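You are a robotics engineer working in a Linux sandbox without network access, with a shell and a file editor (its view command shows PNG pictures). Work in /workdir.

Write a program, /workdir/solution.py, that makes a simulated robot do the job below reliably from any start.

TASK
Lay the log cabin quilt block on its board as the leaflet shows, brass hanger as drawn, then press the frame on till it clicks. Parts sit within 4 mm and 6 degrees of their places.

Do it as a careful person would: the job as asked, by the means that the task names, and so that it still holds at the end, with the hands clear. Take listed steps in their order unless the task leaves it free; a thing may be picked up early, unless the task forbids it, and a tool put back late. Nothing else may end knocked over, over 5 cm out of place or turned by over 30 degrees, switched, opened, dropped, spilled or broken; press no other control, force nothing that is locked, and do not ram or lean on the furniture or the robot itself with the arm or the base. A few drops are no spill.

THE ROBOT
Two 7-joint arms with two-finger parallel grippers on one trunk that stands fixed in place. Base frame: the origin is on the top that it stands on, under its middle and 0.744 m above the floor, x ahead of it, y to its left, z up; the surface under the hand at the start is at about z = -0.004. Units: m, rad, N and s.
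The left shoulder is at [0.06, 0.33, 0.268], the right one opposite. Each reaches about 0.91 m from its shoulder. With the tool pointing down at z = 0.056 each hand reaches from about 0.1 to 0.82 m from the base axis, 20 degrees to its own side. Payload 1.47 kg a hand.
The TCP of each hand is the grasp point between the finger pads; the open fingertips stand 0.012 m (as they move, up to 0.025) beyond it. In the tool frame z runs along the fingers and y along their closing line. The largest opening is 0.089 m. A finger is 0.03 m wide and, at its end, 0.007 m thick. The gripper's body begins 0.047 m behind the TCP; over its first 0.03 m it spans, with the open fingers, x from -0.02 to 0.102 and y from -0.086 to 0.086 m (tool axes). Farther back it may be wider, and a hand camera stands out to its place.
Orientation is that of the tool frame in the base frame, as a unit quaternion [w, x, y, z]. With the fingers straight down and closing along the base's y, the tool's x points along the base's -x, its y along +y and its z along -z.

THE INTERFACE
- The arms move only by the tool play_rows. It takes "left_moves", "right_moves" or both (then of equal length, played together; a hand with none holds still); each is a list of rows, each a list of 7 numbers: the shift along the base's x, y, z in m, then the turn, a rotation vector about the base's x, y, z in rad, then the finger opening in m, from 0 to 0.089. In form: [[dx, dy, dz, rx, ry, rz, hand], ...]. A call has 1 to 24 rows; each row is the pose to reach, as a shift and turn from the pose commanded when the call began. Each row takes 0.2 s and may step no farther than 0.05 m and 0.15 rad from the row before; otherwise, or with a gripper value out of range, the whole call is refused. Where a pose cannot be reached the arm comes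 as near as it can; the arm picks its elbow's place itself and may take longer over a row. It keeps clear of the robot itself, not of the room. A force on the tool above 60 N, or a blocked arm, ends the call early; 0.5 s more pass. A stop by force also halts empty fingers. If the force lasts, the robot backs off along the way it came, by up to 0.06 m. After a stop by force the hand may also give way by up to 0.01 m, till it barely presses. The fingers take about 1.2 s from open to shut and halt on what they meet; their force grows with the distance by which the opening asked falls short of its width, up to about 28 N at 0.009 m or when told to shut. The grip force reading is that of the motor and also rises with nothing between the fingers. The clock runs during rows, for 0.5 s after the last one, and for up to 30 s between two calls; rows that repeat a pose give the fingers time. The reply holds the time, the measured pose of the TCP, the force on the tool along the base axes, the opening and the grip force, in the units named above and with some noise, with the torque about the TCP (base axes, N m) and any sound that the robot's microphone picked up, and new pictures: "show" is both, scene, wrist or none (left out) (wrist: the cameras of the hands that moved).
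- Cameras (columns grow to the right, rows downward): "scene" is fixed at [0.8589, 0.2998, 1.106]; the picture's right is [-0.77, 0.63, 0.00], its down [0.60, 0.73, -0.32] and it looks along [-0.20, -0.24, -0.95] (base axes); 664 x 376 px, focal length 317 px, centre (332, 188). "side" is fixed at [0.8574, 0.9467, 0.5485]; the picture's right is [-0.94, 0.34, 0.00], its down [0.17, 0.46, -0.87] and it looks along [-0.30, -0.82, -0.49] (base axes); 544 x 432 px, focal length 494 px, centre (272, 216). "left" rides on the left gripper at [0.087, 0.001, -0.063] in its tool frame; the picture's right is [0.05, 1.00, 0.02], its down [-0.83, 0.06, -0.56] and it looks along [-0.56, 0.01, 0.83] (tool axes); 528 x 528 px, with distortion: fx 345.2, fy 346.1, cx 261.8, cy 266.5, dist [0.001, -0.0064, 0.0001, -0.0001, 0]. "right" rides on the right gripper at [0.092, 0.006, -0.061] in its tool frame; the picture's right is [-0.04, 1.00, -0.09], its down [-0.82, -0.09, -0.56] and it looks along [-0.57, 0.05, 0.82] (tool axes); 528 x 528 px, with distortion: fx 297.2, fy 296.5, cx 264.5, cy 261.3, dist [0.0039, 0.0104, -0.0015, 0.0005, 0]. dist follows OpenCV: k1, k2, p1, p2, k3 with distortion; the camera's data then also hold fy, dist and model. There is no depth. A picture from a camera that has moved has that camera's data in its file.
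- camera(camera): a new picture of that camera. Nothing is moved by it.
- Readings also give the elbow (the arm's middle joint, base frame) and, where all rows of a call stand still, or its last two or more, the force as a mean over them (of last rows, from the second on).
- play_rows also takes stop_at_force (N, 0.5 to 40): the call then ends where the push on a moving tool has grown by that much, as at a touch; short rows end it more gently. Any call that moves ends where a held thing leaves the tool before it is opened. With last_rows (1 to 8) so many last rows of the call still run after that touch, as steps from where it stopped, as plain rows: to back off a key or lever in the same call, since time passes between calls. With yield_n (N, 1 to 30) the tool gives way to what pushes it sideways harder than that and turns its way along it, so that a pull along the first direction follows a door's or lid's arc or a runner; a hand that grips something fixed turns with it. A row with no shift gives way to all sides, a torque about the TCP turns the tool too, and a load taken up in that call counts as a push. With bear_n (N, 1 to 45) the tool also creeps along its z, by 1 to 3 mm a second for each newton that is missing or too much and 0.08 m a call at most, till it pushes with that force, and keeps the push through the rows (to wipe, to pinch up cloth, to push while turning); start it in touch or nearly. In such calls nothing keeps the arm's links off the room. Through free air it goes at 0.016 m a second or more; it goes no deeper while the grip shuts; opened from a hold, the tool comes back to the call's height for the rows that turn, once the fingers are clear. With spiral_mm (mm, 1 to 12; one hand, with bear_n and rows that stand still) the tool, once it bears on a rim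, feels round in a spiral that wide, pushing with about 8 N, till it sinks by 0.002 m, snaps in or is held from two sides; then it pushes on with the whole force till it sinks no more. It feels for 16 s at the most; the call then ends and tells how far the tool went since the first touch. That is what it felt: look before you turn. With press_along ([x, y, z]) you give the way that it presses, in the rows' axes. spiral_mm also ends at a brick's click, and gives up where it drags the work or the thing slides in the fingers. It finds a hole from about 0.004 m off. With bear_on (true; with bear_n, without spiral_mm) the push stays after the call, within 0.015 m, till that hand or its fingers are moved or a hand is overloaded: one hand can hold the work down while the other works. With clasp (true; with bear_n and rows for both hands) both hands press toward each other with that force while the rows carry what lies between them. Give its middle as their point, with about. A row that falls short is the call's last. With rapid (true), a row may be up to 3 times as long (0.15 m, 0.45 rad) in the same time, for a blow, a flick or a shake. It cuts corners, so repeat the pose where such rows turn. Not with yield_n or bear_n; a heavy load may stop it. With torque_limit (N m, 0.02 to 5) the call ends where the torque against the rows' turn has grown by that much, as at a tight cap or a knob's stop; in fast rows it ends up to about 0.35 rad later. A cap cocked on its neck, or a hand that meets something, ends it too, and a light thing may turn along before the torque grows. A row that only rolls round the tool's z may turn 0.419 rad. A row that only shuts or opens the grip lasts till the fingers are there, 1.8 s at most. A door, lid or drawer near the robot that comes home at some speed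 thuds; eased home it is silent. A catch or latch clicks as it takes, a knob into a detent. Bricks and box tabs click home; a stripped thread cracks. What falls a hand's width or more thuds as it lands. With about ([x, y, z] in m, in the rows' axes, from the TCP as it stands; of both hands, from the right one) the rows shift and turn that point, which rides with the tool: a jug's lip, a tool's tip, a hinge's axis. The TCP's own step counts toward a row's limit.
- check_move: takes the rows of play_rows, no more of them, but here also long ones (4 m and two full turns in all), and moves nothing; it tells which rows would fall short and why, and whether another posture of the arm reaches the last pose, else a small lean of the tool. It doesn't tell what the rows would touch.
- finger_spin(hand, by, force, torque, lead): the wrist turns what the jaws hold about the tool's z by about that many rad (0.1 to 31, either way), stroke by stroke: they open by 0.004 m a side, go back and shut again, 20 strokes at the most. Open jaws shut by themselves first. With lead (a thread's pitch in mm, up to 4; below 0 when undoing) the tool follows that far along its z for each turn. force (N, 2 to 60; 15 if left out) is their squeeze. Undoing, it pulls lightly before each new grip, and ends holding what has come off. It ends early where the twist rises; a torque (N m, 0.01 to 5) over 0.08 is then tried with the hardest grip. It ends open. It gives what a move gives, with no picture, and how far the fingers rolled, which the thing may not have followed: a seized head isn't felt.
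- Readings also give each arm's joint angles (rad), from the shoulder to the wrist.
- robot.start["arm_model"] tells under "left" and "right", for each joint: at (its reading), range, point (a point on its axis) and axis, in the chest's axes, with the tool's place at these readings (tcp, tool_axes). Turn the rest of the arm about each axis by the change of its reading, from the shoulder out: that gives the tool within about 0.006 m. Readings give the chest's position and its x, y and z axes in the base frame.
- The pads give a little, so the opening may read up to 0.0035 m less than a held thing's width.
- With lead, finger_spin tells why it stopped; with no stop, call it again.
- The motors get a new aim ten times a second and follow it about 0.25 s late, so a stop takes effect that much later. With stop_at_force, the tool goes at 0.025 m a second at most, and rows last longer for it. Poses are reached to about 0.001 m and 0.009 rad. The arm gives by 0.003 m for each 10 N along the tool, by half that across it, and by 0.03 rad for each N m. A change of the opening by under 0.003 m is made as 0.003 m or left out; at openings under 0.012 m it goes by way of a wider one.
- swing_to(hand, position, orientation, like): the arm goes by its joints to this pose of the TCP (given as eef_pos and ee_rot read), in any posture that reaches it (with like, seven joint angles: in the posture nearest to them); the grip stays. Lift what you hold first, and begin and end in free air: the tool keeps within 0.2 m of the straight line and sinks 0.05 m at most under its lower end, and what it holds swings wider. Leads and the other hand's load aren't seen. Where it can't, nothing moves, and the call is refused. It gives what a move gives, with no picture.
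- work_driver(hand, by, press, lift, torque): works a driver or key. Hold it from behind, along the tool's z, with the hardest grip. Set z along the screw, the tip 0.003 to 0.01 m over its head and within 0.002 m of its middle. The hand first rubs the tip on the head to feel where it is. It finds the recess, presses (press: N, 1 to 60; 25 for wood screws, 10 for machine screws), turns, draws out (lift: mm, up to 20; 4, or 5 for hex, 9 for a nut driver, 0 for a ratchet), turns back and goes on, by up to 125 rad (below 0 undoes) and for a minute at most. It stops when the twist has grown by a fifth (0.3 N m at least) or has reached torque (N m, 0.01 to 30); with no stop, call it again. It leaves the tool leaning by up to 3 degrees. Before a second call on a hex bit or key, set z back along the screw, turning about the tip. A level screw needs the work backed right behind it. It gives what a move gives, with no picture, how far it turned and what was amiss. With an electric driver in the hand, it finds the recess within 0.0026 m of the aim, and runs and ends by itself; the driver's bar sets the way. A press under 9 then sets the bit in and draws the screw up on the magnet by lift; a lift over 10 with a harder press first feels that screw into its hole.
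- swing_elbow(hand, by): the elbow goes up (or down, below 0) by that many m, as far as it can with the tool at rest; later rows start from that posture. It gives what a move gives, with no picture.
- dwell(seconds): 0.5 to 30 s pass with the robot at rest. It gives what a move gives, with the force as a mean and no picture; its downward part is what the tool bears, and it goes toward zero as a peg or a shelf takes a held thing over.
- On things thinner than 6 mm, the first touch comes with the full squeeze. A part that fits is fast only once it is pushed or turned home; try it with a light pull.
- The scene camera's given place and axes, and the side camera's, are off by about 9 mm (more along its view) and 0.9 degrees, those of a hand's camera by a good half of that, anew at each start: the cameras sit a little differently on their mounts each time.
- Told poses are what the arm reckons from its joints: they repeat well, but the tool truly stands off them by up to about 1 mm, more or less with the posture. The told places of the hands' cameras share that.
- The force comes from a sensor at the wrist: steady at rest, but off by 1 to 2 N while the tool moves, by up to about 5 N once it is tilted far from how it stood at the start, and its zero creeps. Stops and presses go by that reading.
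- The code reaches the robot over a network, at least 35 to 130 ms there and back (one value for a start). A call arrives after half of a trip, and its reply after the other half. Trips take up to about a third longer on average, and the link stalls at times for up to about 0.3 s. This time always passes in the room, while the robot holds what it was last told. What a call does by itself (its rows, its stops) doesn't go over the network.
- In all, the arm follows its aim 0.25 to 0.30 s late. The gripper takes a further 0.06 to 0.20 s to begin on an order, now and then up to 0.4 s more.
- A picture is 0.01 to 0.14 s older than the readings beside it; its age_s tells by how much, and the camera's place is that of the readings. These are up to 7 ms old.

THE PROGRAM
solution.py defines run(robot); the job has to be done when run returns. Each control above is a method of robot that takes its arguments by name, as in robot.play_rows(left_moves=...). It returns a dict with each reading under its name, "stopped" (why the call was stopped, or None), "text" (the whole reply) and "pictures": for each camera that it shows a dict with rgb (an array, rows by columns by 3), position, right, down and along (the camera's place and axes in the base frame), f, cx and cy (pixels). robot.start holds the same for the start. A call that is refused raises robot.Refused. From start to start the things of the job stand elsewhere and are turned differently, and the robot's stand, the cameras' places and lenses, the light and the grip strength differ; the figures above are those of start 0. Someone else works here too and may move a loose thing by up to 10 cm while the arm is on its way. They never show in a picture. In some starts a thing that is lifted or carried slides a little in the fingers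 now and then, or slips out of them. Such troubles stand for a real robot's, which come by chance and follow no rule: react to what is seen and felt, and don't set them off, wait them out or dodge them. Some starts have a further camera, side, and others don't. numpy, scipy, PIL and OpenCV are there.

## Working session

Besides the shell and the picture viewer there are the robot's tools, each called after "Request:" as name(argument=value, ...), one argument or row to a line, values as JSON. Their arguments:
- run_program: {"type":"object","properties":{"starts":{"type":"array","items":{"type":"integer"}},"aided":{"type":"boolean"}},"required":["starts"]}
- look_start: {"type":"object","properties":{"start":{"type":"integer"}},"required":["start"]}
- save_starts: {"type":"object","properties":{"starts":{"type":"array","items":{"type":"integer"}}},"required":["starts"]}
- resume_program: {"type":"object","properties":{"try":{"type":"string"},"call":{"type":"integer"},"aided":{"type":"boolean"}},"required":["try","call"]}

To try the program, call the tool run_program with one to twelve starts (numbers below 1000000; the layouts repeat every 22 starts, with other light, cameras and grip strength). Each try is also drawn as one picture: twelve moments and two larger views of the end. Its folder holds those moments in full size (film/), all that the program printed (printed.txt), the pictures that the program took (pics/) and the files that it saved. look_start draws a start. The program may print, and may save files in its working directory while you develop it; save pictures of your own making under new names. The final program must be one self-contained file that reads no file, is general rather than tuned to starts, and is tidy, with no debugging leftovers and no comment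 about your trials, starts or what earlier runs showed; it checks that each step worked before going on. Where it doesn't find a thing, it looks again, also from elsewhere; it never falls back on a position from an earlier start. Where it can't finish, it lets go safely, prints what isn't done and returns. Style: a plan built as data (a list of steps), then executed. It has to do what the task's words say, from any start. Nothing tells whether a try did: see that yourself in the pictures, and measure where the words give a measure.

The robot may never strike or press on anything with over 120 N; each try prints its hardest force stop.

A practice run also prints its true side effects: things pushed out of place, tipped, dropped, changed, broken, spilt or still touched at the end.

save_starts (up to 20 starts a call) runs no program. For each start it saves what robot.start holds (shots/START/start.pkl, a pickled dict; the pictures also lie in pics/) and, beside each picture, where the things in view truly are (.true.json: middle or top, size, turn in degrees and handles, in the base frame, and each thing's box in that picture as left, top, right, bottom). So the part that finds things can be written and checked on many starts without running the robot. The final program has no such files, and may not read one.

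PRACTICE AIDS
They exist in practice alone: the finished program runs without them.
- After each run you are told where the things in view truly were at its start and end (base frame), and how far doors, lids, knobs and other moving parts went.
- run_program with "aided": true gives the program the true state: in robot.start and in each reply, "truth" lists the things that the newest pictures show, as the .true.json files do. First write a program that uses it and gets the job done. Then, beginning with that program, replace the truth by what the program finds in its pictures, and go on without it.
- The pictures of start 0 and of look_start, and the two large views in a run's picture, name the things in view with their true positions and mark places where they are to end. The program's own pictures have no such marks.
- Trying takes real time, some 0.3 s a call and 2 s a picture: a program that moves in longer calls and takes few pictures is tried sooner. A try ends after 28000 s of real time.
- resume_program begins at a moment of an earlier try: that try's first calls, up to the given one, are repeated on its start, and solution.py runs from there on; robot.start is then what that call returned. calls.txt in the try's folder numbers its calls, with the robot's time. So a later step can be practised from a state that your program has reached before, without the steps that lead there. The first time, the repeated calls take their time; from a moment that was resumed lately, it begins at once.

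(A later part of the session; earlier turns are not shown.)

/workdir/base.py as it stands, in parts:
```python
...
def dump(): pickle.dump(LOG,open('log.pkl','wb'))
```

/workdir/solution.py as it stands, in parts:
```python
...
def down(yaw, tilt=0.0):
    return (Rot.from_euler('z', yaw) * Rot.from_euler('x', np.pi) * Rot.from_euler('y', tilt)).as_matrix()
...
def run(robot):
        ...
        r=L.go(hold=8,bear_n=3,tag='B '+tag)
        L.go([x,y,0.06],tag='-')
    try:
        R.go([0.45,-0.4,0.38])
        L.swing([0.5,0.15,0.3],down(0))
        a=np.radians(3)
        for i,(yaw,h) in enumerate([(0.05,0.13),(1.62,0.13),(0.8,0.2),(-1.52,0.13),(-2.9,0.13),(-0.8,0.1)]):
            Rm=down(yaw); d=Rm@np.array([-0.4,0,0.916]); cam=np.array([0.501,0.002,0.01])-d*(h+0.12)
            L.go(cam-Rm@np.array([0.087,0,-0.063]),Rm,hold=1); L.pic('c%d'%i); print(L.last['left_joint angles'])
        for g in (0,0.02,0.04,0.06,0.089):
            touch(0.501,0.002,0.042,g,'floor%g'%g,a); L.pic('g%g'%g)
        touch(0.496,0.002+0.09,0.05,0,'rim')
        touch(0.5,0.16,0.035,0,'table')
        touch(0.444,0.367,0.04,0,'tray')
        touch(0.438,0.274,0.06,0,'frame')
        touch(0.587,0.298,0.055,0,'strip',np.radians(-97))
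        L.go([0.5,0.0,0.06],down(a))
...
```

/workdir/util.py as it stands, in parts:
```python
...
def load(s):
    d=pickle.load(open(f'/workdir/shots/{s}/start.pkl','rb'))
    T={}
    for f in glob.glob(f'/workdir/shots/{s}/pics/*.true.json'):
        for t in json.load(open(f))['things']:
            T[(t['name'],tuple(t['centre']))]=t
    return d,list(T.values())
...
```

View /workdir/v/a.png

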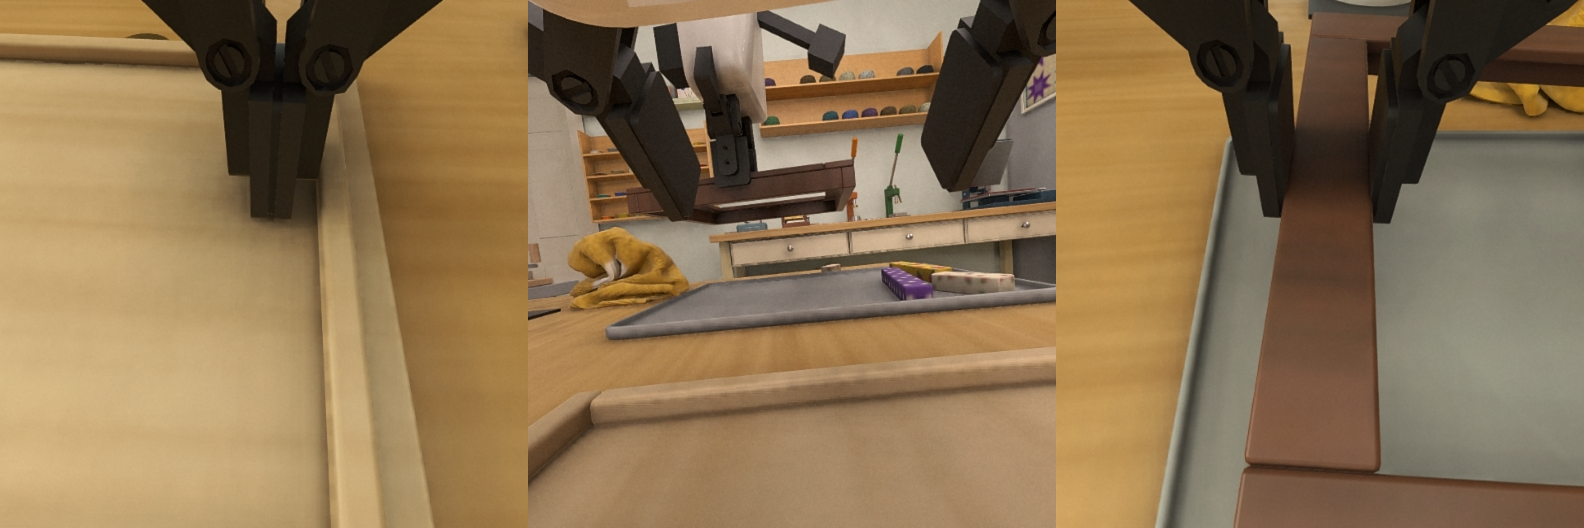

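```bash
cd /workdir; mkdir -p src; cat > src/a_head.py <<'E'
"""Lay the log cabin quilt block on its board and press the frame on."""
from collections import namedtuple
from dataclasses import dataclass, replace
from itertools import product

import cv2
import numpy as np
from scipy.ndimage import gaussian_filter1d
from scipy.optimize import least_squares
from scipy.spatial.transform import Rotation

# Nominal sizes in m; the set's common scale is measured on the board.
CELL = 0.020
PLAY = 0.0004
THICK = 0.016
FLOOR, RIM_TOP = 0.012, 0.020
POCKET, RIM_OUT, PLATE = 0.081, 0.089, 0.100
WINDOW, FRAME_TOP = 0.076, 0.0224
HANGER_AT, HANGER_RADII = (0.0, 0.111, 0.003), (0.013, 0.005)
TRAY_FLOOR = 0.0037

# The leaflet's block, in cells from the board's middle: x to the right, y toward the hanger.
# "out" points from a piece to the wall or neighbour that it lies against.
Piece = namedtuple("Piece", "colour length width x y out")
BOTTOM, LEFT, TOP, RIGHT = (0, -1), (-1, 0), (0, 1), (1, 0)
PIECES = [
    Piece("purple", 8, 1, 0.0, -3.5, BOTTOM),
    Piece("purple", 7, 1, -3.5, 0.5, LEFT),
    Piece("yellow", 7, 1, 0.5, 3.5, TOP),
    Piece("yellow", 6, 1, 3.5, 0.0, RIGHT),
    Piece("blue", 6, 1, 0.0, -2.5, BOTTOM),
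    Piece("blue", 5, 1, -2.5, 0.5, LEFT),
    Piece("pink", 5, 1, 0.5, 2.5, TOP),
    Piece("pink", 4, 1, 2.5, 0.0, RIGHT),
    Piece("teal", 4, 1, 0.0, -1.5, BOTTOM),
    Piece("teal", 3, 1, -1.5, 0.5, LEFT),
    Piece("cream", 3, 1, 0.5, 1.5, TOP),
    Piece("cream", 2, 1, 1.5, 0.0, RIGHT),
    Piece("red", 2, 2, 0.0, 0.0, BOTTOM),
]

X, Y, Z = np.eye(3)


# ---------------------------------------------------------------- geometry

def turned(rotvec):
    return Rotation.from_rotvec(rotvec).as_matrix()


def rotvec(matrix):
    return Rotation.from_matrix(matrix).as_rotvec()


def wrap(angle, period=2 * np.pi):
    return (angle + period / 2) % period - period / 2


def norm(vectors):
    return np.linalg.norm(vectors, axis=-1)


def unit(vectors):
    return vectors / np.maximum(norm(vectors), 1e-12)[..., None]


def heading(vector):
    return float(np.arctan2(vector[1], vector[0]))


Box = namedtuple("Box", "centre axes half")
# Samples along convex edges: the point, the edge's direction and its two faces' normals.
Shape = namedtuple("Shape", "point along first second radius boxes pale")


def make_shape(edges, boxes, pale=False):
    """Sample edges given as (middle, half length, first normal, second normal, rounding)."""
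    rows = []
    for middle, half, first, second, radius in edges:
        along = np.cross(first, second)
        count = max(2, round(half / 0.003))
        for offset in np.linspace(0.004 - half, half - 0.004, count):
            rows.append((middle + offset * along, along, first, second, radius))
    return Shape(*map(np.array, zip(*rows)), boxes, pale)


def ring_boxes(inner, outer, low, high):
    return [(n * (inner + outer) / 2 + Z * (low + high) / 2,
             abs(n) * (outer - inner) / 2 + abs(np.cross(n, Z)) * outer + Z * (high - low) / 2)
            for n in (X, Y, -X, -Y)]


def half_size(piece):
    return np.array([piece.length * CELL - PLAY, piece.width * CELL - PLAY, THICK]) / 2


def piece_shape(piece):
    """A piece, with the origin at its middle."""
    half = half_size(piece)
    pairs = [(up, n) for up in (Z, -Z) for n in (X, Y, -X, -Y)] + list(product((X, -X), (Y, -Y)))
    edges = [((a + b) * half, abs(np.cross(a, b)) @ half, a, b, 0.0015) for a, b in pairs]
    return make_shape(edges, [(np.zeros(3), half)])


def board_shape():
    """The board, with the origin at the middle of its underside."""
    rings = [(PLATE, FLOOR, 1, 0.0005), (RIM_OUT, RIM_TOP, 1, 0.0015), (POCKET, RIM_TOP, -1, 0.0015)]
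    edges = [(n * half + Z * z, half, Z, sign * n, radius)
             for half, z, sign, radius in rings for n in (X, Y, -X, -Y)]
    plate = (Z * FLOOR / 2, np.array([PLATE, PLATE, FLOOR / 2]))
    return make_shape(edges, [plate] + ring_boxes(POCKET, RIM_OUT, FLOOR, RIM_TOP), pale=True)


def frame_shape():
    """The frame, with the origin at the middle of its underside."""
    rings = [(PLATE, FRAME_TOP, Z, 1), (WINDOW, FRAME_TOP, Z, -1), (PLATE, 0.0, -Z, 1)]
    edges = [(n * half + Z * z, half, up, sign * n, 0.0015)
             for half, z, up, sign in rings for n in (X, Y, -X, -Y)]
    return make_shape(edges, ring_boxes(WINDOW, PLATE, 0.0, FRAME_TOP))


SHAPES = {"board": board_shape(), "frame": frame_shape(), **{p: piece_shape(p) for p in PIECES}}


@dataclass(frozen=True)
class Body:
    """Where a thing (a piece, "board" or "frame") is."""
    thing: object
    position: np.ndarray
    axes: np.ndarray
    scale: float

    @property
    def shape(self):
        return SHAPES[self.thing]

    @property
    def yaw(self):
        return heading(self.axes[:, 0])

    def world(self, points):
        return self.position + self.scale * np.asarray(points) @ self.axes.T

    def local(self, points):
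        return (np.asarray(points) - self.position) @ self.axes / self.scale

    def nudged(self, change):
        """Shifted, turned (both in its own axes) and rescaled by seven numbers."""
        return Body(self.thing, self.position + self.axes @ change[:3],
                    self.axes @ turned(change[3:6]), self.scale * (1 + change[6]))

    def boxes(self, margin=0.0):
        return [Box(self.world(c), self.axes, self.scale * h + margin) for c, h in self.shape.boxes]


def hidden(eye, points, boxes):
    """Which points lie in or behind one of the boxes, seen from the eye."""
    result = np.zeros(points.shape[:-1], bool)
    for box in boxes:
        start = (eye - box.centre) @ box.axes
        ray = (points - eye) @ box.axes + 1e-12
        a, b = (-box.half - start) / ray, (box.half - start) / ray
        enter, leave = np.minimum(a, b).max(-1), np.maximum(a, b).min(-1)
        result |= (enter < leave) & (enter < 1) & (leave > 0)
    return result

E
cat > src/b_view.py <<'E'

# ---------------------------------------------------------------- pictures and edge fitting

class View:
    """A picture with its camera's pose, corrected by the mount's error (turn, then shift)."""

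    def __init__(self, picture, mount=np.zeros(6), screens=()):
        self.picture = picture
        self.image = picture["rgb"].astype(np.float32)
        self.screens = list(screens)
        self.remount(mount)

    def remount(self, mount):
        told = np.array([self.picture[key] for key in ("right", "down", "along")]).T
        told = turned(rotvec(told))
        self.eye = self.picture["position"] + told @ mount[3:]
        self.axes = told @ turned(mount[:3])

    def project(self, points):
        lens = self.picture
        seen = (points - self.eye) @ self.axes
        depth = np.maximum(seen[..., 2], 0.2 * norm(seen) + 1e-6)
        x, y = seen[..., 0] / depth, seen[..., 1] / depth
        k1, k2, p1, p2, k3 = lens.get("dist", np.zeros(5))
        r2 = x * x + y * y
        gain = 1 + r2 * (k1 + np.minimum(r2, 2) * (k2 + np.minimum(r2, 2) * k3))
        u = x * gain + 2 * p1 * x * y + p2 * (r2 + 2 * x * x)
        v = y * gain + 2 * p2 * x * y + p1 * (r2 + 2 * y * y)
        return np.stack([lens["f"] * u + lens["cx"], lens.get("fy", lens["f"]) * v + lens["cy"]], -1)

    def inside(self, pixels, margin=1):
        size = np.array(self.image.shape[1::-1])
        return ((pixels >= margin) & (pixels <= size - 1 - margin)).all(-1)

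    def sees(self, points, screens=(), margin=1):
        shown = self.inside(self.project(points), margin)
        return shown & ~hidden(self.eye, points, [*self.screens, *screens])

    def sample(self, pixels, image=None):
        image = self.image if image is None else image
        grid = pixels.astype(np.float32).reshape(len(pixels), -1, 2)
        values = cv2.remap(image, grid, None, cv2.INTER_LINEAR, borderMode=cv2.BORDER_REPLICATE)
        return values.reshape(*pixels.shape[:-1], -1)


Outline = namedtuple("Outline", "point along normal crease")
Marks = namedtuple("Marks", "point normal pixel count")
PALE = np.array([0.2, 0.3, 0.5], np.float32)


def outline(view, body, screens=()):
    """The edge samples of a body that the view shows, with their normals in the picture."""
    shape = body.shape
    sight = body.local(view.eye) - shape.point
    a, b = (sight * shape.first).sum(1), (sight * shape.second).sum(1)
    slant = np.arctan2(b, a)
    crease = (a > 0) & (b > 0)
    round_by = np.where(crease, np.minimum(slant, 0.6), np.where(a > 0, -slant, np.pi - slant))
    point = shape.point + shape.radius[:, None] * (
        shape.first * (np.sin(round_by) - 1)[:, None] + shape.second * (np.cos(round_by) - 1)[:, None])
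    keep = ((a > 0) | (b > 0)) & view.sees(body.world(point), [*screens, *body.boxes(-0.0015)], 4)
    point, along = point[keep], shape.along[keep]
    inward = -np.where((a > 0)[:, None], shape.second, shape.first)[keep]
    here, ahead, within = (view.project(body.world(point + 0.001 * step)) for step in (0, along, inward))
    normal = unit((ahead - here)[:, ::-1] * [1, -1])
    normal *= np.sign((normal * (within - here)).sum(1))[:, None]
    return Outline(point, along, normal, crease[keep])


def search(view, body, shift, turn, grow=0.0, steps=7, screens=()):
    """The level shift, turn and scale that best lay the body's outline on the picture's edges."""
    edge = outline(view, body, screens)
    if len(edge.point) < 6:
        return body
    pick = slice(None, None, len(edge.point) // 120 + 1)
    arms, normal = body.world(edge.point[pick]) - body.position, edge.normal[pick]
    weight = np.where(edge.crease[pick] & (not body.shape.pale), 0.4, 1.0)
    blur = max(0.7, 0.5 * shift / steps * view.picture["f"] / norm(body.position - view.eye))
    image = np.log(cv2.GaussianBlur(view.image, (0, 0), blur) + 15)
    span = np.linspace(-shift, shift, 2 * steps + 1)
    shifts = np.array([(x, y, 0) for x in span for y in span])
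    lever = norm(arms[:, :2]).max() * steps / shift / 1.5
    best = (-np.inf, body)
    for angle, gain in product(*(np.linspace(-r, r, 2 * int(np.ceil(r * lever)) + 1) for r in (turn, grow))):
        spin = turned(Z * angle)
        pixels = view.project(body.position + shifts[:, None] + (1 + gain) * arms @ spin.T)
        step = view.sample(pixels + blur * normal, image) - view.sample(pixels - blur * normal, image)
        strength = np.tanh(step @ PALE / 0.08) if body.shape.pale else np.tanh(norm(step) / 0.4)
        scores = strength @ weight
        k = scores.argmax()
        if scores[k] > best[0]:
            best = scores[k], Body(body.thing, body.position + shifts[k], spin @ body.axes, body.scale * (1 + gain))
    return best[1]


def find_marks(view, body, reach, screens=()):
    """For each outline sample, the picture's edge within so many pixels of it."""
    edge = outline(view, body, screens)
    if not len(edge.point):
        return Marks(edge.point, edge.normal, edge.normal, 0)
    run = np.linspace(-0.003, 0.003, 7)[None, :, None] * edge.along[:, None]
    pixels = view.project(body.world(edge.point[:, None] + run))
    offsets = np.arange(-reach - 2, reach + 2.01, 0.25)
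    profile = view.sample(pixels[:, :, None] + offsets[:, None] * edge.normal[:, None, None]).mean(1)
    slope = 4 * gaussian_filter1d(profile, 2.5, axis=1, order=1)[:, 8:-8]
    strength = slope @ PALE if body.shape.pale else norm(slope)
    k = strength.argmax(1)
    rows = np.flatnonzero((k > 0) & (k < strength.shape[1] - 1) & (strength.max(1) > 2))
    before, peak, after = (strength[rows, k[rows] + d] for d in (-1, 0, 1))
    at = offsets[8 + k[rows]] + 0.125 * (after - before) / (2 * peak - before - after + 1e-6)
    normal = edge.normal[rows]
    return Marks(edge.point[rows], normal, pixels[rows, 3] + at[:, None] * normal, len(k))


def misses(view, body, marks):
    return ((view.project(body.world(marks.point)) - marks.pixel) * marks.normal).sum(1)


def softened(pixels):
    """Residuals whose squares grow only slowly for outliers."""
    return np.sign(pixels) * np.sqrt(np.log1p((pixels / 0.5) ** 2))


def refine(view, body, freedom, reaches=(3, 2), screens=()):
    """Fit a body to the picture's edges; freedom is the expected spread of its seven numbers.

    Returns the body and the share of its outline that lies on edges."""
    free = np.flatnonzero(freedom)
    spread = np.eye(7)[:, free] * np.asarray(freedom)[free]
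    change = np.zeros(len(free))
    for reach in reaches:
        marks = find_marks(view, body.nudged(spread @ change), reach, screens)
        if len(marks.point) < 5:
            return body, 0.0
        change = least_squares(
            lambda c: np.r_[softened(misses(view, body.nudged(spread @ c), marks)), c], change).x
    body = body.nudged(spread @ change)
    return body, float((abs(misses(view, body, marks)) < 1).sum() / marks.count)

E
cat > geo1.py <<'E'
from util import *
exec(open('src/a_head.py').read()+open('src/b_view.py').read())
import time
L={t:(r,l) for t,s,r,l in pickle.load(open('runs/006_start0/log.pkl','rb'))}
L4={t:(r,l) for t,s,r,l in pickle.load(open('runs/004_start0/log.pkl','rb'))}
def tip(g): return np.interp(g,[0,.02,.04,.06,.089],[.0245,.025,.0237,.021,.0119])
def fingers(l,side='left',m=0.002):
    p=np.array(l[side+'_eef_pos']); q=l[side+'_ee_rot']; R=Rotation.from_quat([*q[1:],q[0]]).as_matrix(); g=l[side+'_finger_gap']; out=[]
    for s in(1,-1):
        for th,z1,z0 in((.007,0,.07),(.014,.013,.07),(.06,.04,.09)):
            out.append(Box(p+R@np.array([0,s*(g+th)/2,tip(g)-(z0+z1)/2]),R,np.array([.016,th/2,(z0-z1)/2])+m))
    return out
V=[View(r['pictures']['left'],screens=fingers(l)) for r,l in [L['c%d'%i] for i in range(6)]+[L4[k] for k in('b0','b1','b2','b3','b4')]]
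d,_=load(0); V.append(View(d['pictures']['left'],screens=fingers(d)))
b0=Body('board',np.array([.501,.002,-.0039]),turned(Z*np.radians(93)),1.058)
M=[];B=[]
for v in V:
    t=time.time(); b=search(v,b0,0.014,0.04,0.04); b=search(v,b,0.003,0.01,0.01,4); b,q=refine(v,b,[.01,.01,.01,.02,.02,.02,0])
    print(b.position.round(4),round(np.degrees(b.yaw),2),round(b.scale,3),round(q,2),round(time.time()-t,2)); M.append(find_marks(v,b,2)); B.append(b)
def res(x):
    b=b0.nudged(np.r_[x[6:9],0,0,x[9:11]]); out=[]
    for v,m in zip(V,M): v.remount(x[:6]); out.append(misses(v,b,m))
    return out,b
x=least_squares(lambda x:np.r_[softened(np.concatenate(res(x)[0])),x/0.02],np.zeros(11),x_scale=.01).x
r,b=res(x); print(x.round(4),b.position,b.scale)
for v,a in zip(V,r):
    c,q=refine(v,b,[.01,.01,0,0,0,.02,0]); print(np.median(abs(a)).round(2),((c.position-b.position)*1e3).round(2),round(np.degrees(c.yaw-b.yaw),2),round(q,2))
rows=[]
for v in V:
    m=find_marks(v,b,3); e=misses(v,b,m); P=m.point; h=abs(P[:,:2]).max(1); n=np.zeros_like(P); k=abs(P[:,:2]).argmax(1); n[np.arange(len(P)),k]=np.sign(P[np.arange(len(P)),k])
    ring=np.where(h>.095,0,np.where(h>.085,1,2)); n[ring==2]*=-1
    s=b.local(v.eye)-P; al=np.arctan2((s*n).sum(1),s[:,2]); mm=abs(((v.project(b.world(P+.001*n))-v.project(b.world(P)))*m.normal).sum(1))
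    rows+=list(zip(ring,al,e/mm))
rows=np.array(rows)
for ri in range(3):
    for lo,hi in((-1.5,-.8),(-.8,-.5),(-.5,-.2),(-.2,0),(0,.2),(.2,.5),(.5,.8),(.8,1.5)):
        m=(rows[:,0]==ri)&(rows[:,1]>lo)&(rows[:,1]<=hi)
        if m.sum()>2: print(ri,lo,hi,m.sum(),'outward mm',np.percentile(rows[m,2],[15,50,85]).round(2))
E
python3 geo1.py
```

```text
[ 0.5133  0.0012 -0.0039] 93.34 1.085 0.99 0.07
[ 0.5153  0.0013 -0.0046] 93.32 1.09 0.98 0.06
[ 5.142e-01  3.000e-04 -4.000e-03] 93.31 1.079 1.0 0.08
[ 0.5126  0.0034 -0.0048] 93.31 1.09 1.0 0.06
[ 0.5148  0.0039 -0.0046] 93.31 1.09 0.97 0.08
[ 0.5129  0.0017 -0.0043] 93.3 1.089 0.98 0.07
[ 0.5119  0.001  -0.0038] 93.33 1.089 0.92 0.07
[ 0.5123  0.0014 -0.0034] 93.34 1.085 0.99 0.07
[ 0.5139  0.001  -0.0036] 93.22 1.095 0.79 0.06
[ 0.5155  0.0014 -0.0045] 93.36 1.1 0.88 0.06
[ 0.5127  0.0033 -0.0041] 93.31 1.1 0.73 0.08
[ 0.5159  0.0019 -0.0037] 93.3 1.079 0.99 0.06
[ 0.0097  0.0012  0.0019 -0.0017  0.0005  0.007  -0.0003 -0.0127  0.0003
  0.004  -0.0023] [ 0.51365354  0.00236402 -0.00364171] 1.0555281082439671
0.27 [-0.    0.17  0.  ] 0.03 1.0
0.36 [-0.05 -0.06  0.  ] 0.01 0.94
0.33 [ 0.38 -0.14  0.  ] -0.01 0.99
0.31 [-0.04 -0.1   0.  ] 0.02 0.99
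0.21 [-0.05  0.01  0.  ] -0.02 0.98
0.35 [ 0.16 -0.02  0.  ] 0.02 0.97
0.26 [-0.17  0.01  0.  ] 0.03 0.91
0.41 [-0.    0.38  0.  ] 0.01 0.99
0.39 [-0.07 -0.13  0.  ] -0.16 0.79
0.46 [ 0.04 -0.18  0.  ] 0.01 0.85
0.62 [-0.29 -0.03  0.  ] 0.03 0.84
0.2 [0.24 0.03 0.  ] -0.02 0.99
0 -1.5 -0.8 116 outward mm [-0.34  0.07  0.45]
0 -0.8 -0.5 473 outward mm [0.02 0.27 0.55]
0 -0.5 -0.2 447 outward mm [0.02 0.24 0.43]
0 -0.2 0 159 outward mm [0.12 0.22 0.36]
0 0 0.2 97 outward mm [-0.13  0.05  0.35]
1 -1.5 -0.8 97 outward mm [0.89 2.16 2.61]
1 -0.8 -0.5 365 outward mm [-0.43 -0.1   0.23]
1 -0.5 -0.2 462 outward mm [-0.33 -0.16  0.  ]
1 -0.2 0 167 outward mm [-0.59 -0.13  0.02]
1 0 0.2 150 outward mm [-0.47 -0.17  0.09]
2 -0.2 0 162 outward mm [-0.07  0.13  0.31]
2 0 0.2 153 outward mm [-0.46 -0.    0.22]
2 0.2 0.5 451 outward mm [-0.23 -0.03  0.18]
2 0.5 0.8 350 outward mm [0.08 0.39 0.57]
2 0.8 1.5 102 outward mm [0.06 0.36 0.6 ]
```

Request:
save_starts(
  starts=[22,23,24,25,26,27,28,29,30,31,32,33,34,35,36,37,38,39,40,41],
)

```text
shots/22: start.pkl, pics/000_scene.true.json, pics/000_right.true.json, pics/000_left.true.json, pics/000_side.true.json
shots/23: start.pkl, pics/000_scene.true.json, pics/000_right.true.json, pics/000_left.true.json, pics/000_side.true.json
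shots/24: start.pkl, pics/000_scene.true.json, pics/000_right.true.json, pics/000_left.true.json, pics/000_side.true.json
shots/25: start.pkl, pics/000_scene.true.json, pics/000_right.true.json, pics/000_left.true.json, pics/000_side.true.json
shots/26: start.pkl, pics/000_scene.true.json, pics/000_right.true.json, pics/000_left.true.json, pics/000_side.true.json
shots/27: start.pkl, pics/000_scene.true.json, pics/000_right.true.json, pics/000_left.true.json, pics/000_side.true.json
shots/28: start.pkl, pics/000_scene.true.json, pics/000_right.true.json, pics/000_left.true.json, pics/000_side.true.json
shots/29: start.pkl, pics/000_scene.true.json, pics/000_right.true.json, pics/000_left.true.json, pics/000_side.true.json
shots/30: start.pkl, pics/000_scene.true.json, pics/000_right.true.json, pics/000_left.true.json, pics/000_side.true.json
shots/31: start.pkl, pics/000_scene.true.json, pics/000_right.true.json, pics/000_left.true.json, pics/000_side.true.json
shots/32: start.pkl, pics/000_scene.true.json, pics/000_right.true.json, pics/000_left.true.json, pics/000_side.true.json
shots/33: start.pkl, pics/000_scene.true.json, pics/000_right.true.json, pics/000_left.true.json, pics/000_side.true.json
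shots/34: start.pkl, pics/000_scene.true.json, pics/000_right.true.json, pics/000_left.true.json, pics/000_side.true.json
shots/35: start.pkl, pics/000_scene.true.json, pics/000_right.true.json, pics/000_left.true.json, pics/000_side.true.json
shots/36: start.pkl, pics/000_scene.true.json, pics/000_right.true.json, pics/000_left.true.json, pics/000_side.true.json
shots/37: start.pkl, pics/000_scene.true.json, pics/000_right.true.json, pics/000_left.true.json, pics/000_side.true.json
shots/38: start.pkl, pics/000_scene.true.json, pics/000_right.true.json, pics/000_left.true.json, pics/000_side.true.json
shots/39: start.pkl, pics/000_scene.true.json, pics/000_right.true.json, pics/000_left.true.json, pics/000_side.true.json
shots/40: start.pkl, pics/000_scene.true.json, pics/000_right.true.json, pics/000_left.true.json, pics/000_side.true.json
shots/41: start.pkl, pics/000_scene.true.json, pics/000_right.true.json, pics/000_left.true.json, pics/000_side.true.json
```

```bash
cd /workdir; sed -i 's/^POCKET, RIM_OUT, PLATE = .*/POCKET, RIM_OUT, PLATE = 0.0807, 0.0887, 0.100/' src/a_head.py
cat >> util.py <<'E'
def truth(s):
    "pieces in PIECES order, board, frame, leaflet"
    T=json.load(open(f'/workdir/shots/{s}/pics/000_scene.true.json'))['things']
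    P=[t for t in T if t['name'] in('hearth square','quilt strip')]
    return P[::-1],{t['name']:t for t in load(s)[1]}
E
python3 -c "
from util import *
for s in range(42):
    P,O=truth(s); d,_=load(s)
    if s>=22 or len(P)!=13 or 'backing board' not in O: print(s,len(P),P[0]['centre'],P[0]['size'],O.get('backing board',{}).get('centre'),list(d['pictures']),d['pictures']['scene']['position'],d['right_eef_pos'],d['pictures']['left']['f'],d['pictures']['left']['rgb'].shape)
"
```

```text
1 13 [0.551, -0.223, 0.011] [0.171, 0.021, 0.017] None ['scene', 'right', 'left', 'side'] [0.905  0.1736 1.2061] [0.4643, -0.1662, 0.2855] 332.5 (528, 528, 3)
5 13 [0.514, -0.347, 0.009] [0.155, 0.019, 0.015] None ['scene', 'right', 'left', 'side'] [ 1.0614 -0.2513  1.4514] [0.4127, -0.2807, 0.3322] 337.9 (528, 528, 3)
9 13 [0.524, -0.172, 0.009] [0.161, 0.02, 0.016] None ['scene', 'right', 'left', 'side'] [ 0.9854 -0.0702  1.114 ] [0.3579, -0.1584, 0.3282] 333.9 (528, 528, 3)
12 13 [0.592, -0.146, 0.005] [0.169, 0.021, 0.017] None ['scene', 'right', 'left', 'side'] [0.7767 0.2715 1.1549] [0.3952, -0.2409, 0.2846] 305.5 (528, 528, 3)
15 13 [0.526, -0.19, 0.009] [0.163, 0.02, 0.016] None ['scene', 'right', 'left', 'side'] [0.7391 0.3955 1.1367] [0.4279, -0.177, 0.2548] 278.3 (528, 528, 3)
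16 13 [0.543, -0.046, 0.012] [0.151, 0.019, 0.015] None ['scene', 'right', 'left', 'side'] [ 0.8098 -0.0731  1.0957] [0.3713, -0.1245, 0.3282] 354.8 (528, 528, 3)
18 13 [0.524, -0.079, 0.005] [0.169, 0.021, 0.017] None ['scene', 'right', 'left', 'side'] [0.8312 0.1597 1.1562] [0.4621, -0.0264, 0.2462] 333.2 (528, 528, 3)
22 13 [0.562, -0.308, 0.009] [0.169, 0.021, 0.017] [0.501, 0.002, 0.007] ['scene', 'right', 'left', 'side'] [0.9283 0.1284 1.1124] [0.3745, -0.2724, 0.3397] 302.3 (528, 528, 3)
23 13 [0.551, -0.222, 0.011] [0.171, 0.021, 0.017] None ['scene', 'right', 'left', 'side'] [0.8584 0.0066 1.2219] [0.3607, -0.1531, 0.3379] 299.2 (528, 528, 3)
24 13 [0.543, -0.205, 0.004] [0.148, 0.018, 0.015] [0.569, 0.117, 0.002] ['scene', 'right', 'left', 'side'] [0.7029 0.05   1.1626] [0.3536, -0.1689, 0.3324] 336.1 (528, 528, 3)
25 13 [0.588, -0.124, 0.005] [0.164, 0.02, 0.016] None ['scene', 'right', 'left', 'side'] [0.4734 0.2376 1.2008] [0.4661, -0.2303, 0.2384] 311.3 (528, 528, 3)
26 13 [0.569, -0.28, 0.008] [0.155, 0.019, 0.016] None ['scene', 'right', 'left', 'side'] [0.7765 0.2243 1.1749] [0.4049, -0.2242, 0.2893] 351.8 (528, 528, 3)
27 13 [0.514, -0.347, 0.009] [0.155, 0.019, 0.015] None ['scene', 'right', 'left', 'side'] [ 0.8777 -0.2301  1.1395] [0.4127, -0.2092, 0.2778] 315.1 (528, 528, 3)
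28 13 [0.531, -0.232, 0.007] [0.161, 0.02, 0.016] None ['scene', 'right', 'left', 'side'] [0.5804 0.1364 1.2249] [0.4081, -0.2184, 0.2983] 321.2 (528, 528, 3)
29 13 [0.561, -0.318, 0.012] [0.168, 0.021, 0.017] None ['scene', 'right', 'left', 'side'] [0.9861 0.0338 1.0769] [0.4712, -0.3019, 0.2432] 281.2 (528, 528, 3)
30 13 [0.536, -0.095, 0.008] [0.154, 0.019, 0.015] None ['scene', 'right', 'left', 'side'] [0.6195 0.3084 1.207 ] [0.4062, -0.2219, 0.2941] 285.4 (528, 528, 3)
31 13 [0.524, -0.172, 0.009] [0.161, 0.02, 0.016] [0.566, 0.142, 0.007] ['scene', 'right', 'left', 'side'] [0.8955 0.0741 1.1662] [0.4085, -0.2163, 0.3287] 316.6 (528, 528, 3)
32 13 [0.547, -0.226, 0.008] [0.154, 0.019, 0.015] None ['scene', 'right', 'left', 'side'] [0.8184 0.053  1.1418] [0.4137, -0.2067, 0.2712] 328.6 (528, 528, 3)
33 13 [0.543, -0.26, 0.01] [0.167, 0.021, 0.017] [0.575, 0.101, 0.008] ['scene', 'right', 'left', 'side'] [ 0.9007 -0.1401  1.1702] [0.3804, -0.2637, 0.342] 307.9 (528, 528, 3)
34 13 [0.592, -0.146, 0.005] [0.169, 0.021, 0.017] [0.56, 0.165, 0.003] ['scene', 'right', 'left', 'side'] [0.7654 0.2121 1.1572] [0.4213, -0.31, 0.2534] 291.7 (528, 528, 3)
35 13 [0.567, -0.244, 0.011] [0.154, 0.019, 0.015] None ['scene', 'right', 'left', 'side'] [ 1.0209 -0.0599  1.1157] [0.3685, -0.28, 0.3068] 336.0 (528, 528, 3)
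36 13 [0.546, -0.208, 0.011] [0.161, 0.02, 0.016] None ['scene', 'right', 'left', 'side'] [0.4317 0.0811 1.215 ] [0.4816, -0.3271, 0.2641] 292.5 (528, 528, 3)
37 13 [0.526, -0.19, 0.009] [0.163, 0.02, 0.016] [0.536, 0.096, 0.006] ['scene', 'right', 'left', 'side'] [0.8306 0.3552 1.1281] [0.4521, -0.2468, 0.3157] 347.1 (528, 528, 3)
38 13 [0.543, -0.046, 0.012] [0.151, 0.019, 0.015] None ['scene', 'right', 'left', 'side'] [0.2826 0.1781 1.1252] [0.4544, -0.0894, 0.2782] 302.1 (528, 528, 3)
39 13 [0.561, -0.238, 0.011] [0.158, 0.02, 0.016] [0.522, 0.033, 0.009] ['scene', 'right', 'left', 'side'] [0.9706 0.1313 1.1728] [0.3852, -0.329, 0.2874] 340.1 (528, 528, 3)
40 13 [0.524, -0.079, 0.005] [0.169, 0.021, 0.017] None ['scene', 'right', 'left', 'side'] [0.9316 0.0766 1.1206] [0.4623, -0.0195, 0.2682] 277.6 (528, 528, 3)
41 13 [0.252, -0.554, 0.008] [0.15, 0.018, 0.015] [0.291, -0.215, 0.007] ['scene', 'right', 'left', 'side'] [ 0.1026 -0.2441  1.2186] [0.0684, -0.7303, 0.2729] 303.8 (528, 528, 3)
```

```bash
cd /workdir; cat > src/c_spot.py <<'E'

# ---------------------------------------------------------------- spotting things

def plan_grid(centre, half, step, yaw=0.0):
    """A level square grid of points; columns run along the yaw."""
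    span = np.arange(-half, half + step / 2, step)
    axes = turned(Z * yaw)
    return centre + span[None, :, None] * axes[:, 0] + span[:, None, None] * axes[:, 1]


def spot_square(view, thing, centre, half, scale=1.0):
    """The likeliest place of the board or the frame around a point on its support, with a score."""
    step = 0.004
    light = np.log(cv2.GaussianBlur(view.image @ PALE, (0, 0), 0.7) + 15)
    away = round(0.089 * scale / step)
    best = (-np.inf, None)

    def four_sides(across_x, across_y):
        return np.array([np.roll(image, k, axis) for image, axis in ((across_x, 1), (across_y, 0))
                         for k in (away, -away)])

    for yaw in np.arange(0, np.pi / 2, np.pi / 48):
        grid = plan_grid(centre + Z * RIM_TOP, half + 0.13, step, yaw)
        pixels = view.project(grid)
        plan = view.sample(pixels, light)[..., 0]
        shown = view.inside(pixels).astype(np.float32)
        slope_y, slope_x = (np.clip(s, -0.1, 0.1) * shown for s in np.gradient(plan))
        lines = four_sides(cv2.blur(abs(cv2.blur(slope_x, (1, 35))), (9, 1)),
                           cv2.blur(abs(cv2.blur(slope_y, (35, 1))), (1, 9)))
        shade = cv2.blur(plan, (25, 25)) - four_sides(cv2.blur(plan, (3, 35)), cv2.blur(plan, (35, 3)))
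        clutter = cv2.blur(np.hypot(slope_x, slope_y), (25, 25))
        scores = 20 * (np.exp(np.log(lines + 1e-4).mean(0)) - clutter)
        if thing == "frame":
            scores += np.minimum(shade, 0.5).mean(0) + np.minimum(shade.min(0), 0.3) - 0.8
        else:
            scores -= 3 * np.maximum(abs(shade) - 0.15, 0).mean(0)
        scores[(abs(grid - centre)[..., :2].max(-1) > half) | (shown == 0)] = -np.inf
        k = np.unravel_index(scores.argmax(), scores.shape)
        if scores[k] > best[0]:
            best = float(scores[k]), Body(thing, grid[k] - Z * RIM_TOP, turned(Z * yaw), scale)
    return best

E
cat > t_sq.py <<'E'
from util import *
import time
exec(''.join(open('src/'+f).read() for f in('a_head.py','b_view.py','c_spot.py')))
out={}
for s in range(42):
    d,_=load(s); O={}
    for k in (s%22,s%22+22):
        if k<42: O.update(truth(k)[1])
    v=View(d['pictures']['scene']); t=time.time(); o=f'{s} '
    for th,n in(('board','backing board'),('frame','block frame')):
        sc,b=spot_square(v,th,np.array([.3,0,0]),0.75); out[s,th]=(b.position,b.yaw)
        if n in O:
            c=np.array(O[n]['centre']); y=np.radians(O[n]['yaw'])
            if th=='board': c-=turned(Z*y)@Y*.012
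            o+=f"| {sc:.2f} err {norm((b.position-c)[:2])*1e3:3.0f} {np.degrees(wrap(b.yaw-y,np.pi/2)):3.0f}"
        else: o+=f"| {sc:.2f} {b.position[:2].round(2)} {np.degrees(b.yaw):.0f}"
    print(o,round(time.time()-t,1),end='\n' if s%2 else '      ')
pickle.dump(out,open('sq.pkl','wb'))
E
python3 t_sq.py
```

```text
0 | 0.59 err  13   1| 0.66 err  16   0 1.2      1 | 0.57 [0.63 0.06] 82| 0.69 err  37  -3 1.2
2 | 0.45 err   8   1| 0.57 err  12  -1 1.2      3 | 0.69 err  20  -1| 0.96 err  29   1 1.2
4 | 0.71 err  13   1| 0.67 err  18  -2 1.2      5 | 0.71 [ 0.54 -0.02] 41| 0.60 err  39  -2 1.2
6 | 0.93 err  11  -1| 0.67 err  11   1 1.3      7 | 0.75 err  19  -1| 1.04 err  35  -2 1.2
8 | 0.57 err  41   1| 0.81 err  44   1 1.2      9 | 0.60 err  29  -2| 1.05 err  40  -1 1.2
10 | 0.64 err  14   0| 0.77 err  11  -2 1.2      11 | 0.68 err   7  -2| 0.96 err  12  -1 1.3
12 | 0.68 err  18   0| 0.65 err  26  -2 1.2      13 | 0.62 err   2  -1| 0.70 err  15  -0 1.3
14 | 0.65 err   5   1| 0.38 err 879  18 1.3      15 | 0.51 err  21   0| 0.71 err  19   1 1.3
16 | 0.46 [0.61 0.24] 71| 0.88 err   7   1 1.2      17 | 0.84 err  30   0| 0.87 err  39   1 1.2
18 | 0.88 [0.54 0.24] 19| 0.81 err  28  -1 1.2      19 | 0.48 err  11  -1| 0.46 err 329  30 1.3
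20 | 0.56 err  10  -2| 0.86 err  11  -1 1.3      21 | 0.72 err   7  -2| 0.93 err   5  -0 1.3
22 | 0.75 err   9   1| 0.66 err  23   0 1.3      23 | 0.82 [0.62 0.05] 82| 0.59 err  16   1 1.3
24 | 0.34 err  14   1| 0.65 err  21  -1 1.3      25 | 0.80 err   2   3| 0.34 err  10  -2 1.3
26 | 0.39 err  20   1| 0.88 err  17   2 1.3      27 | 0.72 [0.53 0.04] 41| 0.73 err  12  -2 1.3
28 | 0.70 err  10  -1| 0.61 err   9   1 1.3      29 | 0.91 err  17  -1| 0.91 err  12  -2 1.3
30 | 0.30 err 550  20| 0.25 err  12   1 1.2      31 | 0.97 err  13  -2| 0.90 err  24  -1 1.3
32 | 0.56 err  17   0| 0.91 err  17  -2 1.3      33 | 0.88 err  11   2| 0.78 err  15  -1 1.2
34 | 0.68 err  22   0| 0.81 err  31  -2 1.2      35 | 0.70 err   8  -1| 0.86 err   3  -0 1.2
36 | 0.52 err  13   1| 0.39 err  10  -1 1.2      37 | 0.40 err  17   0| 0.64 err  16   1 1.2
38 | 0.38 [0.62 0.24] 71| 0.02 err  15   1 1.2      39 | 0.69 err  14   0| 0.72 err  21   1 1.2
40 | 0.76 [0.53 0.19] 19| 0.97 err  68  -1 1.2      41 | 0.82 err  15  -1| 0.72 err 327  30 1.2
```

```bash
cd /workdir; df -h . | tail -1; cat > src/d_arm.py <<'E'

# ---------------------------------------------------------------- the arms

OPEN = 0.089
PAD_THICK, PAD_WIDE = 0.007, 0.030
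WRIST_BACK, WRIST_UP = 0.076, 0.247
WRIST_RANGE = (0.15, 0.635)

Pose = namedtuple("Pose", "position axes")


class Trouble(Exception):
    """Something didn't go as planned; the step may be tried again."""


def tip_length(opening):
    """How far the fingertips stand beyond the TCP."""
    return float(np.interp(opening, [0, 0.02, 0.04, 0.06, OPEN], [0.0243, 0.025, 0.0237, 0.021, 0.0119]))


def pointing_down(position, yaw):
    return Pose(np.asarray(position, float), turned(Z * yaw) @ np.diag([1.0, -1.0, -1.0]))


def at_height(position, z):
    return np.array([position[0], position[1], z])


class Arm:
    """One arm, with its hand camera."""

    def __init__(self, robot, side):
        self.robot, self.side = robot, side
        self.reply = robot.start
        self.model = robot.start["arm_model"][side]
        self.chest = np.array(robot.start["chest position"])
        self.shoulder = self.chest + self.model["point"][0]
        self.aim = self.pose
        self.opening = OPEN
        self.mount = np.zeros(6)
        self.clicked = False

    def read(self, name):
        return np.array(self.reply[f"{self.side}_{name}"])

    @property
    def pose(self):
        return Pose(self.read("eef_pos"), Rotation.from_quat(np.roll(self.read("ee_rot"), -1)).as_matrix())

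    @property
    def gap(self):
        return float(self.read("finger_gap"))

    @property
    def yaw(self):
        return heading(self.aim.axes[:, 0])

    def bearing(self, position):
        return heading(position - self.shoulder)

    def radius(self, position):
        return float(norm((position - self.shoulder)[:2]))

    def polar(self, radius, bearing, z):
        return at_height(self.shoulder + radius * turned(Z * bearing)[:, 0], z)

    def twist(self, position, yaw):
        """The last joint's angle for a tool that points down."""
        return wrap(yaw - self.bearing(position))

    def radii(self, z):
        """The nearest and farthest reach from the shoulder for a tool that points down."""
        rise = z + WRIST_UP - self.shoulder[2]
        return WRIST_BACK + np.sqrt(np.maximum(np.square(WRIST_RANGE) - rise ** 2, WRIST_RANGE[0] ** 2))

    def spare_reach(self, position):
        near, far = self.radii(position[2])
        return min(self.radius(position) - near, far - self.radius(position))

    def within_reach(self, position, spare=0.015):
        near, far = self.radii(position[2])
        radius = np.clip(self.radius(position), near + spare, far - spare)
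        return self.polar(radius, self.bearing(position), position[2])

    def tool_pose(self, angles):
        """Forward kinematics."""
        axes, origin = np.eye(3), self.chest
        for angle, at, point, axis in zip(angles, *(self.model[k] for k in ("at", "point", "axis"))):
            spin = turned(np.multiply(axis, angle - at))
            axes, origin = axes @ spin, origin + axes @ (point - spin @ point)
        return Pose(origin + axes @ self.model["tcp"], axes @ np.transpose(self.model["tool_axes"]))

    def swing(self, goal):
        """Go by the joints to a pose, into the posture with the elbow up."""
        def error(angles):
            tool = self.tool_pose(angles)
            return np.r_[tool.position - goal.position, rotvec(tool.axes @ goal.axes.T) / 3, angles[2] / 50]

        like = least_squares(error, [0, 0.3, 0, 1.8, 0, 1.2, 0], bounds=np.transpose(self.model["range"])).x
        self.reply = self.robot.swing_to(
            hand=self.side, position=goal.position.tolist(), like=like.tolist(),
            orientation=np.roll(Rotation.from_matrix(goal.axes).as_quat(), 1).tolist())
        self.aim = goal
        if self.reply["stopped"] or not self.arrived():
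            self.aim = self.pose
            raise Trouble(f"the {self.side} arm didn't finish its swing")

    def arrived(self):
        return (norm(self.pose.position - self.aim.position) < 0.004
                and norm(rotvec(self.pose.axes @ self.aim.axes.T)) < 0.03)

    def path(self, start, goal, pace):
        """Poses from start to goal, in an arc round the shoulder and within the last joint's range."""
        def unfolded(pose):
            yaw = heading(pose.axes[:, 0])
            lean = rotvec(pointing_down(pose.position, yaw).axes.T @ pose.axes)
            return np.r_[self.radius(pose.position), self.bearing(pose.position), pose.position[2],
                         self.bearing(pose.position) + self.twist(pose.position, yaw), lean]

        a, b = unfolded(start), unfolded(goal)
        d = b - a
        count = max(norm(d[:3] * [1, max(a[0], b[0]), 1]) / pace, (abs(d[3]) + norm(d[4:])) / 0.14, 1)
        poses = []
        for state in np.linspace(a, b, int(np.ceil(count)) + 1)[1:]:
            upright = pointing_down(self.polar(*state[:3]), state[3])
            poses.append(Pose(upright.position, upright.axes @ turned(state[4:])))
        return poses

    def move(self, *goals, opening=None, pace=0.045, rest=0, **options):
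        """Go through the goals and rest for some rows. Returns whether a touch ended the move."""
        if opening is not None:
            self.opening = float(opening)
        poses = [self.aim]
        for goal in goals:
            poses += self.path(poses[-1], goal, pace)
        poses = poses[1:] + poses[-1:] * rest
        while poses:
            batch, poses = poses[:22], poses[22:]
            rows = [np.r_[p.position - self.aim.position, rotvec(p.axes @ self.aim.axes.T), self.opening].tolist()
                    for p in batch]
            self.reply = self.robot.play_rows(**{f"{self.side}_moves": rows}, **options)
            self.clicked |= "click" in self.reply["text"]
            self.aim = batch[-1]
            stopped = self.reply["stopped"]
            if stopped and "as was asked" in stopped:
                on_line = min(batch, key=lambda p: norm(p.position - self.pose.position))
                self.aim = Pose(self.pose.position, on_line.axes)
                return True
            if "bear_n" in options:
                self.aim = Pose(self.pose.position, self.aim.axes)
            if stopped or "out of reach" in self.reply["text"] or not self.arrived():
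                self.aim = self.pose
                raise Trouble(f"the {self.side} arm didn't arrive ({stopped or 'it fell short'})")
        return False

    def lift(self, z, **options):
        """Straight up to at least this height."""
        if self.aim.position[2] < z - 0.001:
            self.move(Pose(at_height(self.aim.position, z), self.aim.axes), **options)

    def feel_top(self, position, yaw, spread):
        """The height of what lies at a place, by touch with shut fingers; None if nothing is met."""
        z = position[2] + tip_length(0)
        self.move(pointing_down(at_height(position, z + spread + 0.02), yaw), opening=0.0, rest=2)
        touched = self.move(pointing_down(at_height(position, z - spread), yaw), pace=0.004, stop_at_force=3)
        return self.pose.position[2] - tip_length(0) if touched else None

    def finger_boxes(self, margin=0.002):
        tool, boxes = self.pose, []
        for side, (thick, begin, end) in product((1, -1), [(PAD_THICK, 0, 0.07), (0.014, 0.011, 0.07),
                                                           (0.06, 0.038, 0.075)]):
            centre = [0, side * (self.gap + thick) / 2, tip_length(self.gap) - (begin + end) / 2]
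            half = np.array([PAD_WIDE, thick, end - begin]) / 2 + margin
            boxes.append(Box(tool.position + tool.axes @ centre, tool.axes, half))
        return boxes

    def look(self):
        picture = self.robot.camera(camera=self.side)["pictures"][self.side]
        return View(picture, self.mount, self.finger_boxes())

    def look_at(self, point, yaw, height, slant=0.45, aside=0.0):
        """A picture of a point from a camera so high above it."""
        goal = pointing_down(point, yaw)
        place = point + goal.axes @ [slant * height - 0.09, aside, 0.062 - height]
        self.lift(min(place[2], point[2] + 0.08), opening=OPEN)
        self.move(Pose(self.within_reach(place), goal.axes), opening=OPEN, rest=2)
        return self.look()

E
cat > src/dev.py <<'E'

# ---- dev harness
import pickle as _pk, time as _time, builtins as _bi
class _Rec:
    def __init__(s, robot):
        s._r=robot; s.start=robot.start; s.Refused=robot.Refused; s.log=[]; s.t=0; s.truth=robot.start.get('truth')
        s._add('start',{},robot.start)
    def _add(s,name,kw,r):
        q=dict(r)
        if q.get('pictures'):
            q['pictures']={c:{**p,'rgb':cv2.imencode('.png',p['rgb'],[cv2.IMWRITE_PNG_COMPRESSION,1])[1]} for c,p in q['pictures'].items()}
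            s.truth=r.get('truth')
        s.t=r.get('time',s.t); s.log.append((name,kw,q))
    def __getattr__(s,name):
        f=getattr(s._r,name)
        def call(**kw):
            try: r=f(**kw)
            except s.Refused as e:
                s.log.append((name,kw,{'refused':str(e)})); raise
            s._add(name,kw,r); return r
        return call
_run=run
def run(robot):
    global print
    rec=_Rec(robot); t0=_time.time()
    np.set_printoptions(precision=4,suppress=True,linewidth=200)
    print=lambda *a: _bi.print(f'[{len(rec.log)-1} {rec.t:.0f}s]',*a,file=open('dbg.txt','a'))
    try: _run(rec)
    finally:
        _pk.dump(rec.log,open('log.pkl','wb')); _bi.print('real',round(_time.time()-t0),open('dbg.txt').read()[-160:])
E
cat > src/x_collect.py <<'E'

LOOSE = np.array([0.01, 0.01, 0.01, 0.02, 0.02, 0.03, 0.0])
def run(robot):
    arms=[Arm(robot,'left'),Arm(robot,'right')]
    for a in arms:
        s=np.sign(a.shoulder[1])
        a.lift(0.38)
        a.swing(pointing_down(a.polar(0.36,s*1.35,0.38),s*1.35)); print(a.read('joint angles'))
    scene=View(robot.camera(camera='scene')['pictures']['scene']); T=robot.truth
    sc,b=spot_square(scene,'board',np.array([.3,0,0]),0.75); print(sc,b.position)
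    P=[t for t in T if t['name'] in('hearth square','quilt strip')][::-1]
    F=[t for t in T if t['name']=='block frame'][0]
    for a in arms:
        s=np.sign(a.shoulder[1])
        for tw,h,aside in [(1.5,0.30,0),(2.3,0.22,0.03),(0.5,0.2,-0.03),(-0.7,0.28,0.06),(-1.5,0.22,0),(-2.3,0.28,-0.06)]:
            v=a.look_at(b.position,a.bearing(b.position)+tw,h,aside=aside)
            sc,c=spot_square(v,'board',b.position,0.1); c=search(v,c,0.012,0.05,0.1); c=search(v,c,0.003,0.01,0.01,4); c,q=refine(v,c,LOOSE)
            print('cal',a.side,sc,c.position,c.scale,q,a.read('joint angles')); b=replace(c,position=at_height(c.position,0))
        mine=[(i,t) for i,t in enumerate(P) if np.sign(t['centre'][1]-b.position[1])==s]
        mid=np.mean([t['centre'] for i,t in mine],0)
        a.look_at(mid,0,0.36); print('survey')
        a.look_at(mid,-s*1.4 if abs(a.twist(mid,-s*1.4))<2.2 else s*1.4,0.33); print('survey')
        if s>0: a.look_at(np.array(F['centre']),0,0.25); print('frame')
        for i,t in mine:
            if i in (2,3,4,10,11,12,7,0):
                c=np.array(t['centre']); y=np.radians(t['yaw']); y=a.bearing(c)/2+wrap(y-a.bearing(c)/2,np.pi)
                try: a.look_at(c,y,0.17); print('piece',i)
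                except Trouble as e: print(e)
        a.lift(0.2); a.move(pointing_down(a.polar(0.45,a.bearing(a.aim.position),0.38),a.yaw),pointing_down(a.polar(0.36,s*0.6,0.38),s*0.6))
E
cat src/a_head.py src/b_view.py src/c_spot.py src/d_arm.py src/x_collect.py src/dev.py > solution.py
```

```text
/dev/vda        252G  1.7G   80G   3% /
```

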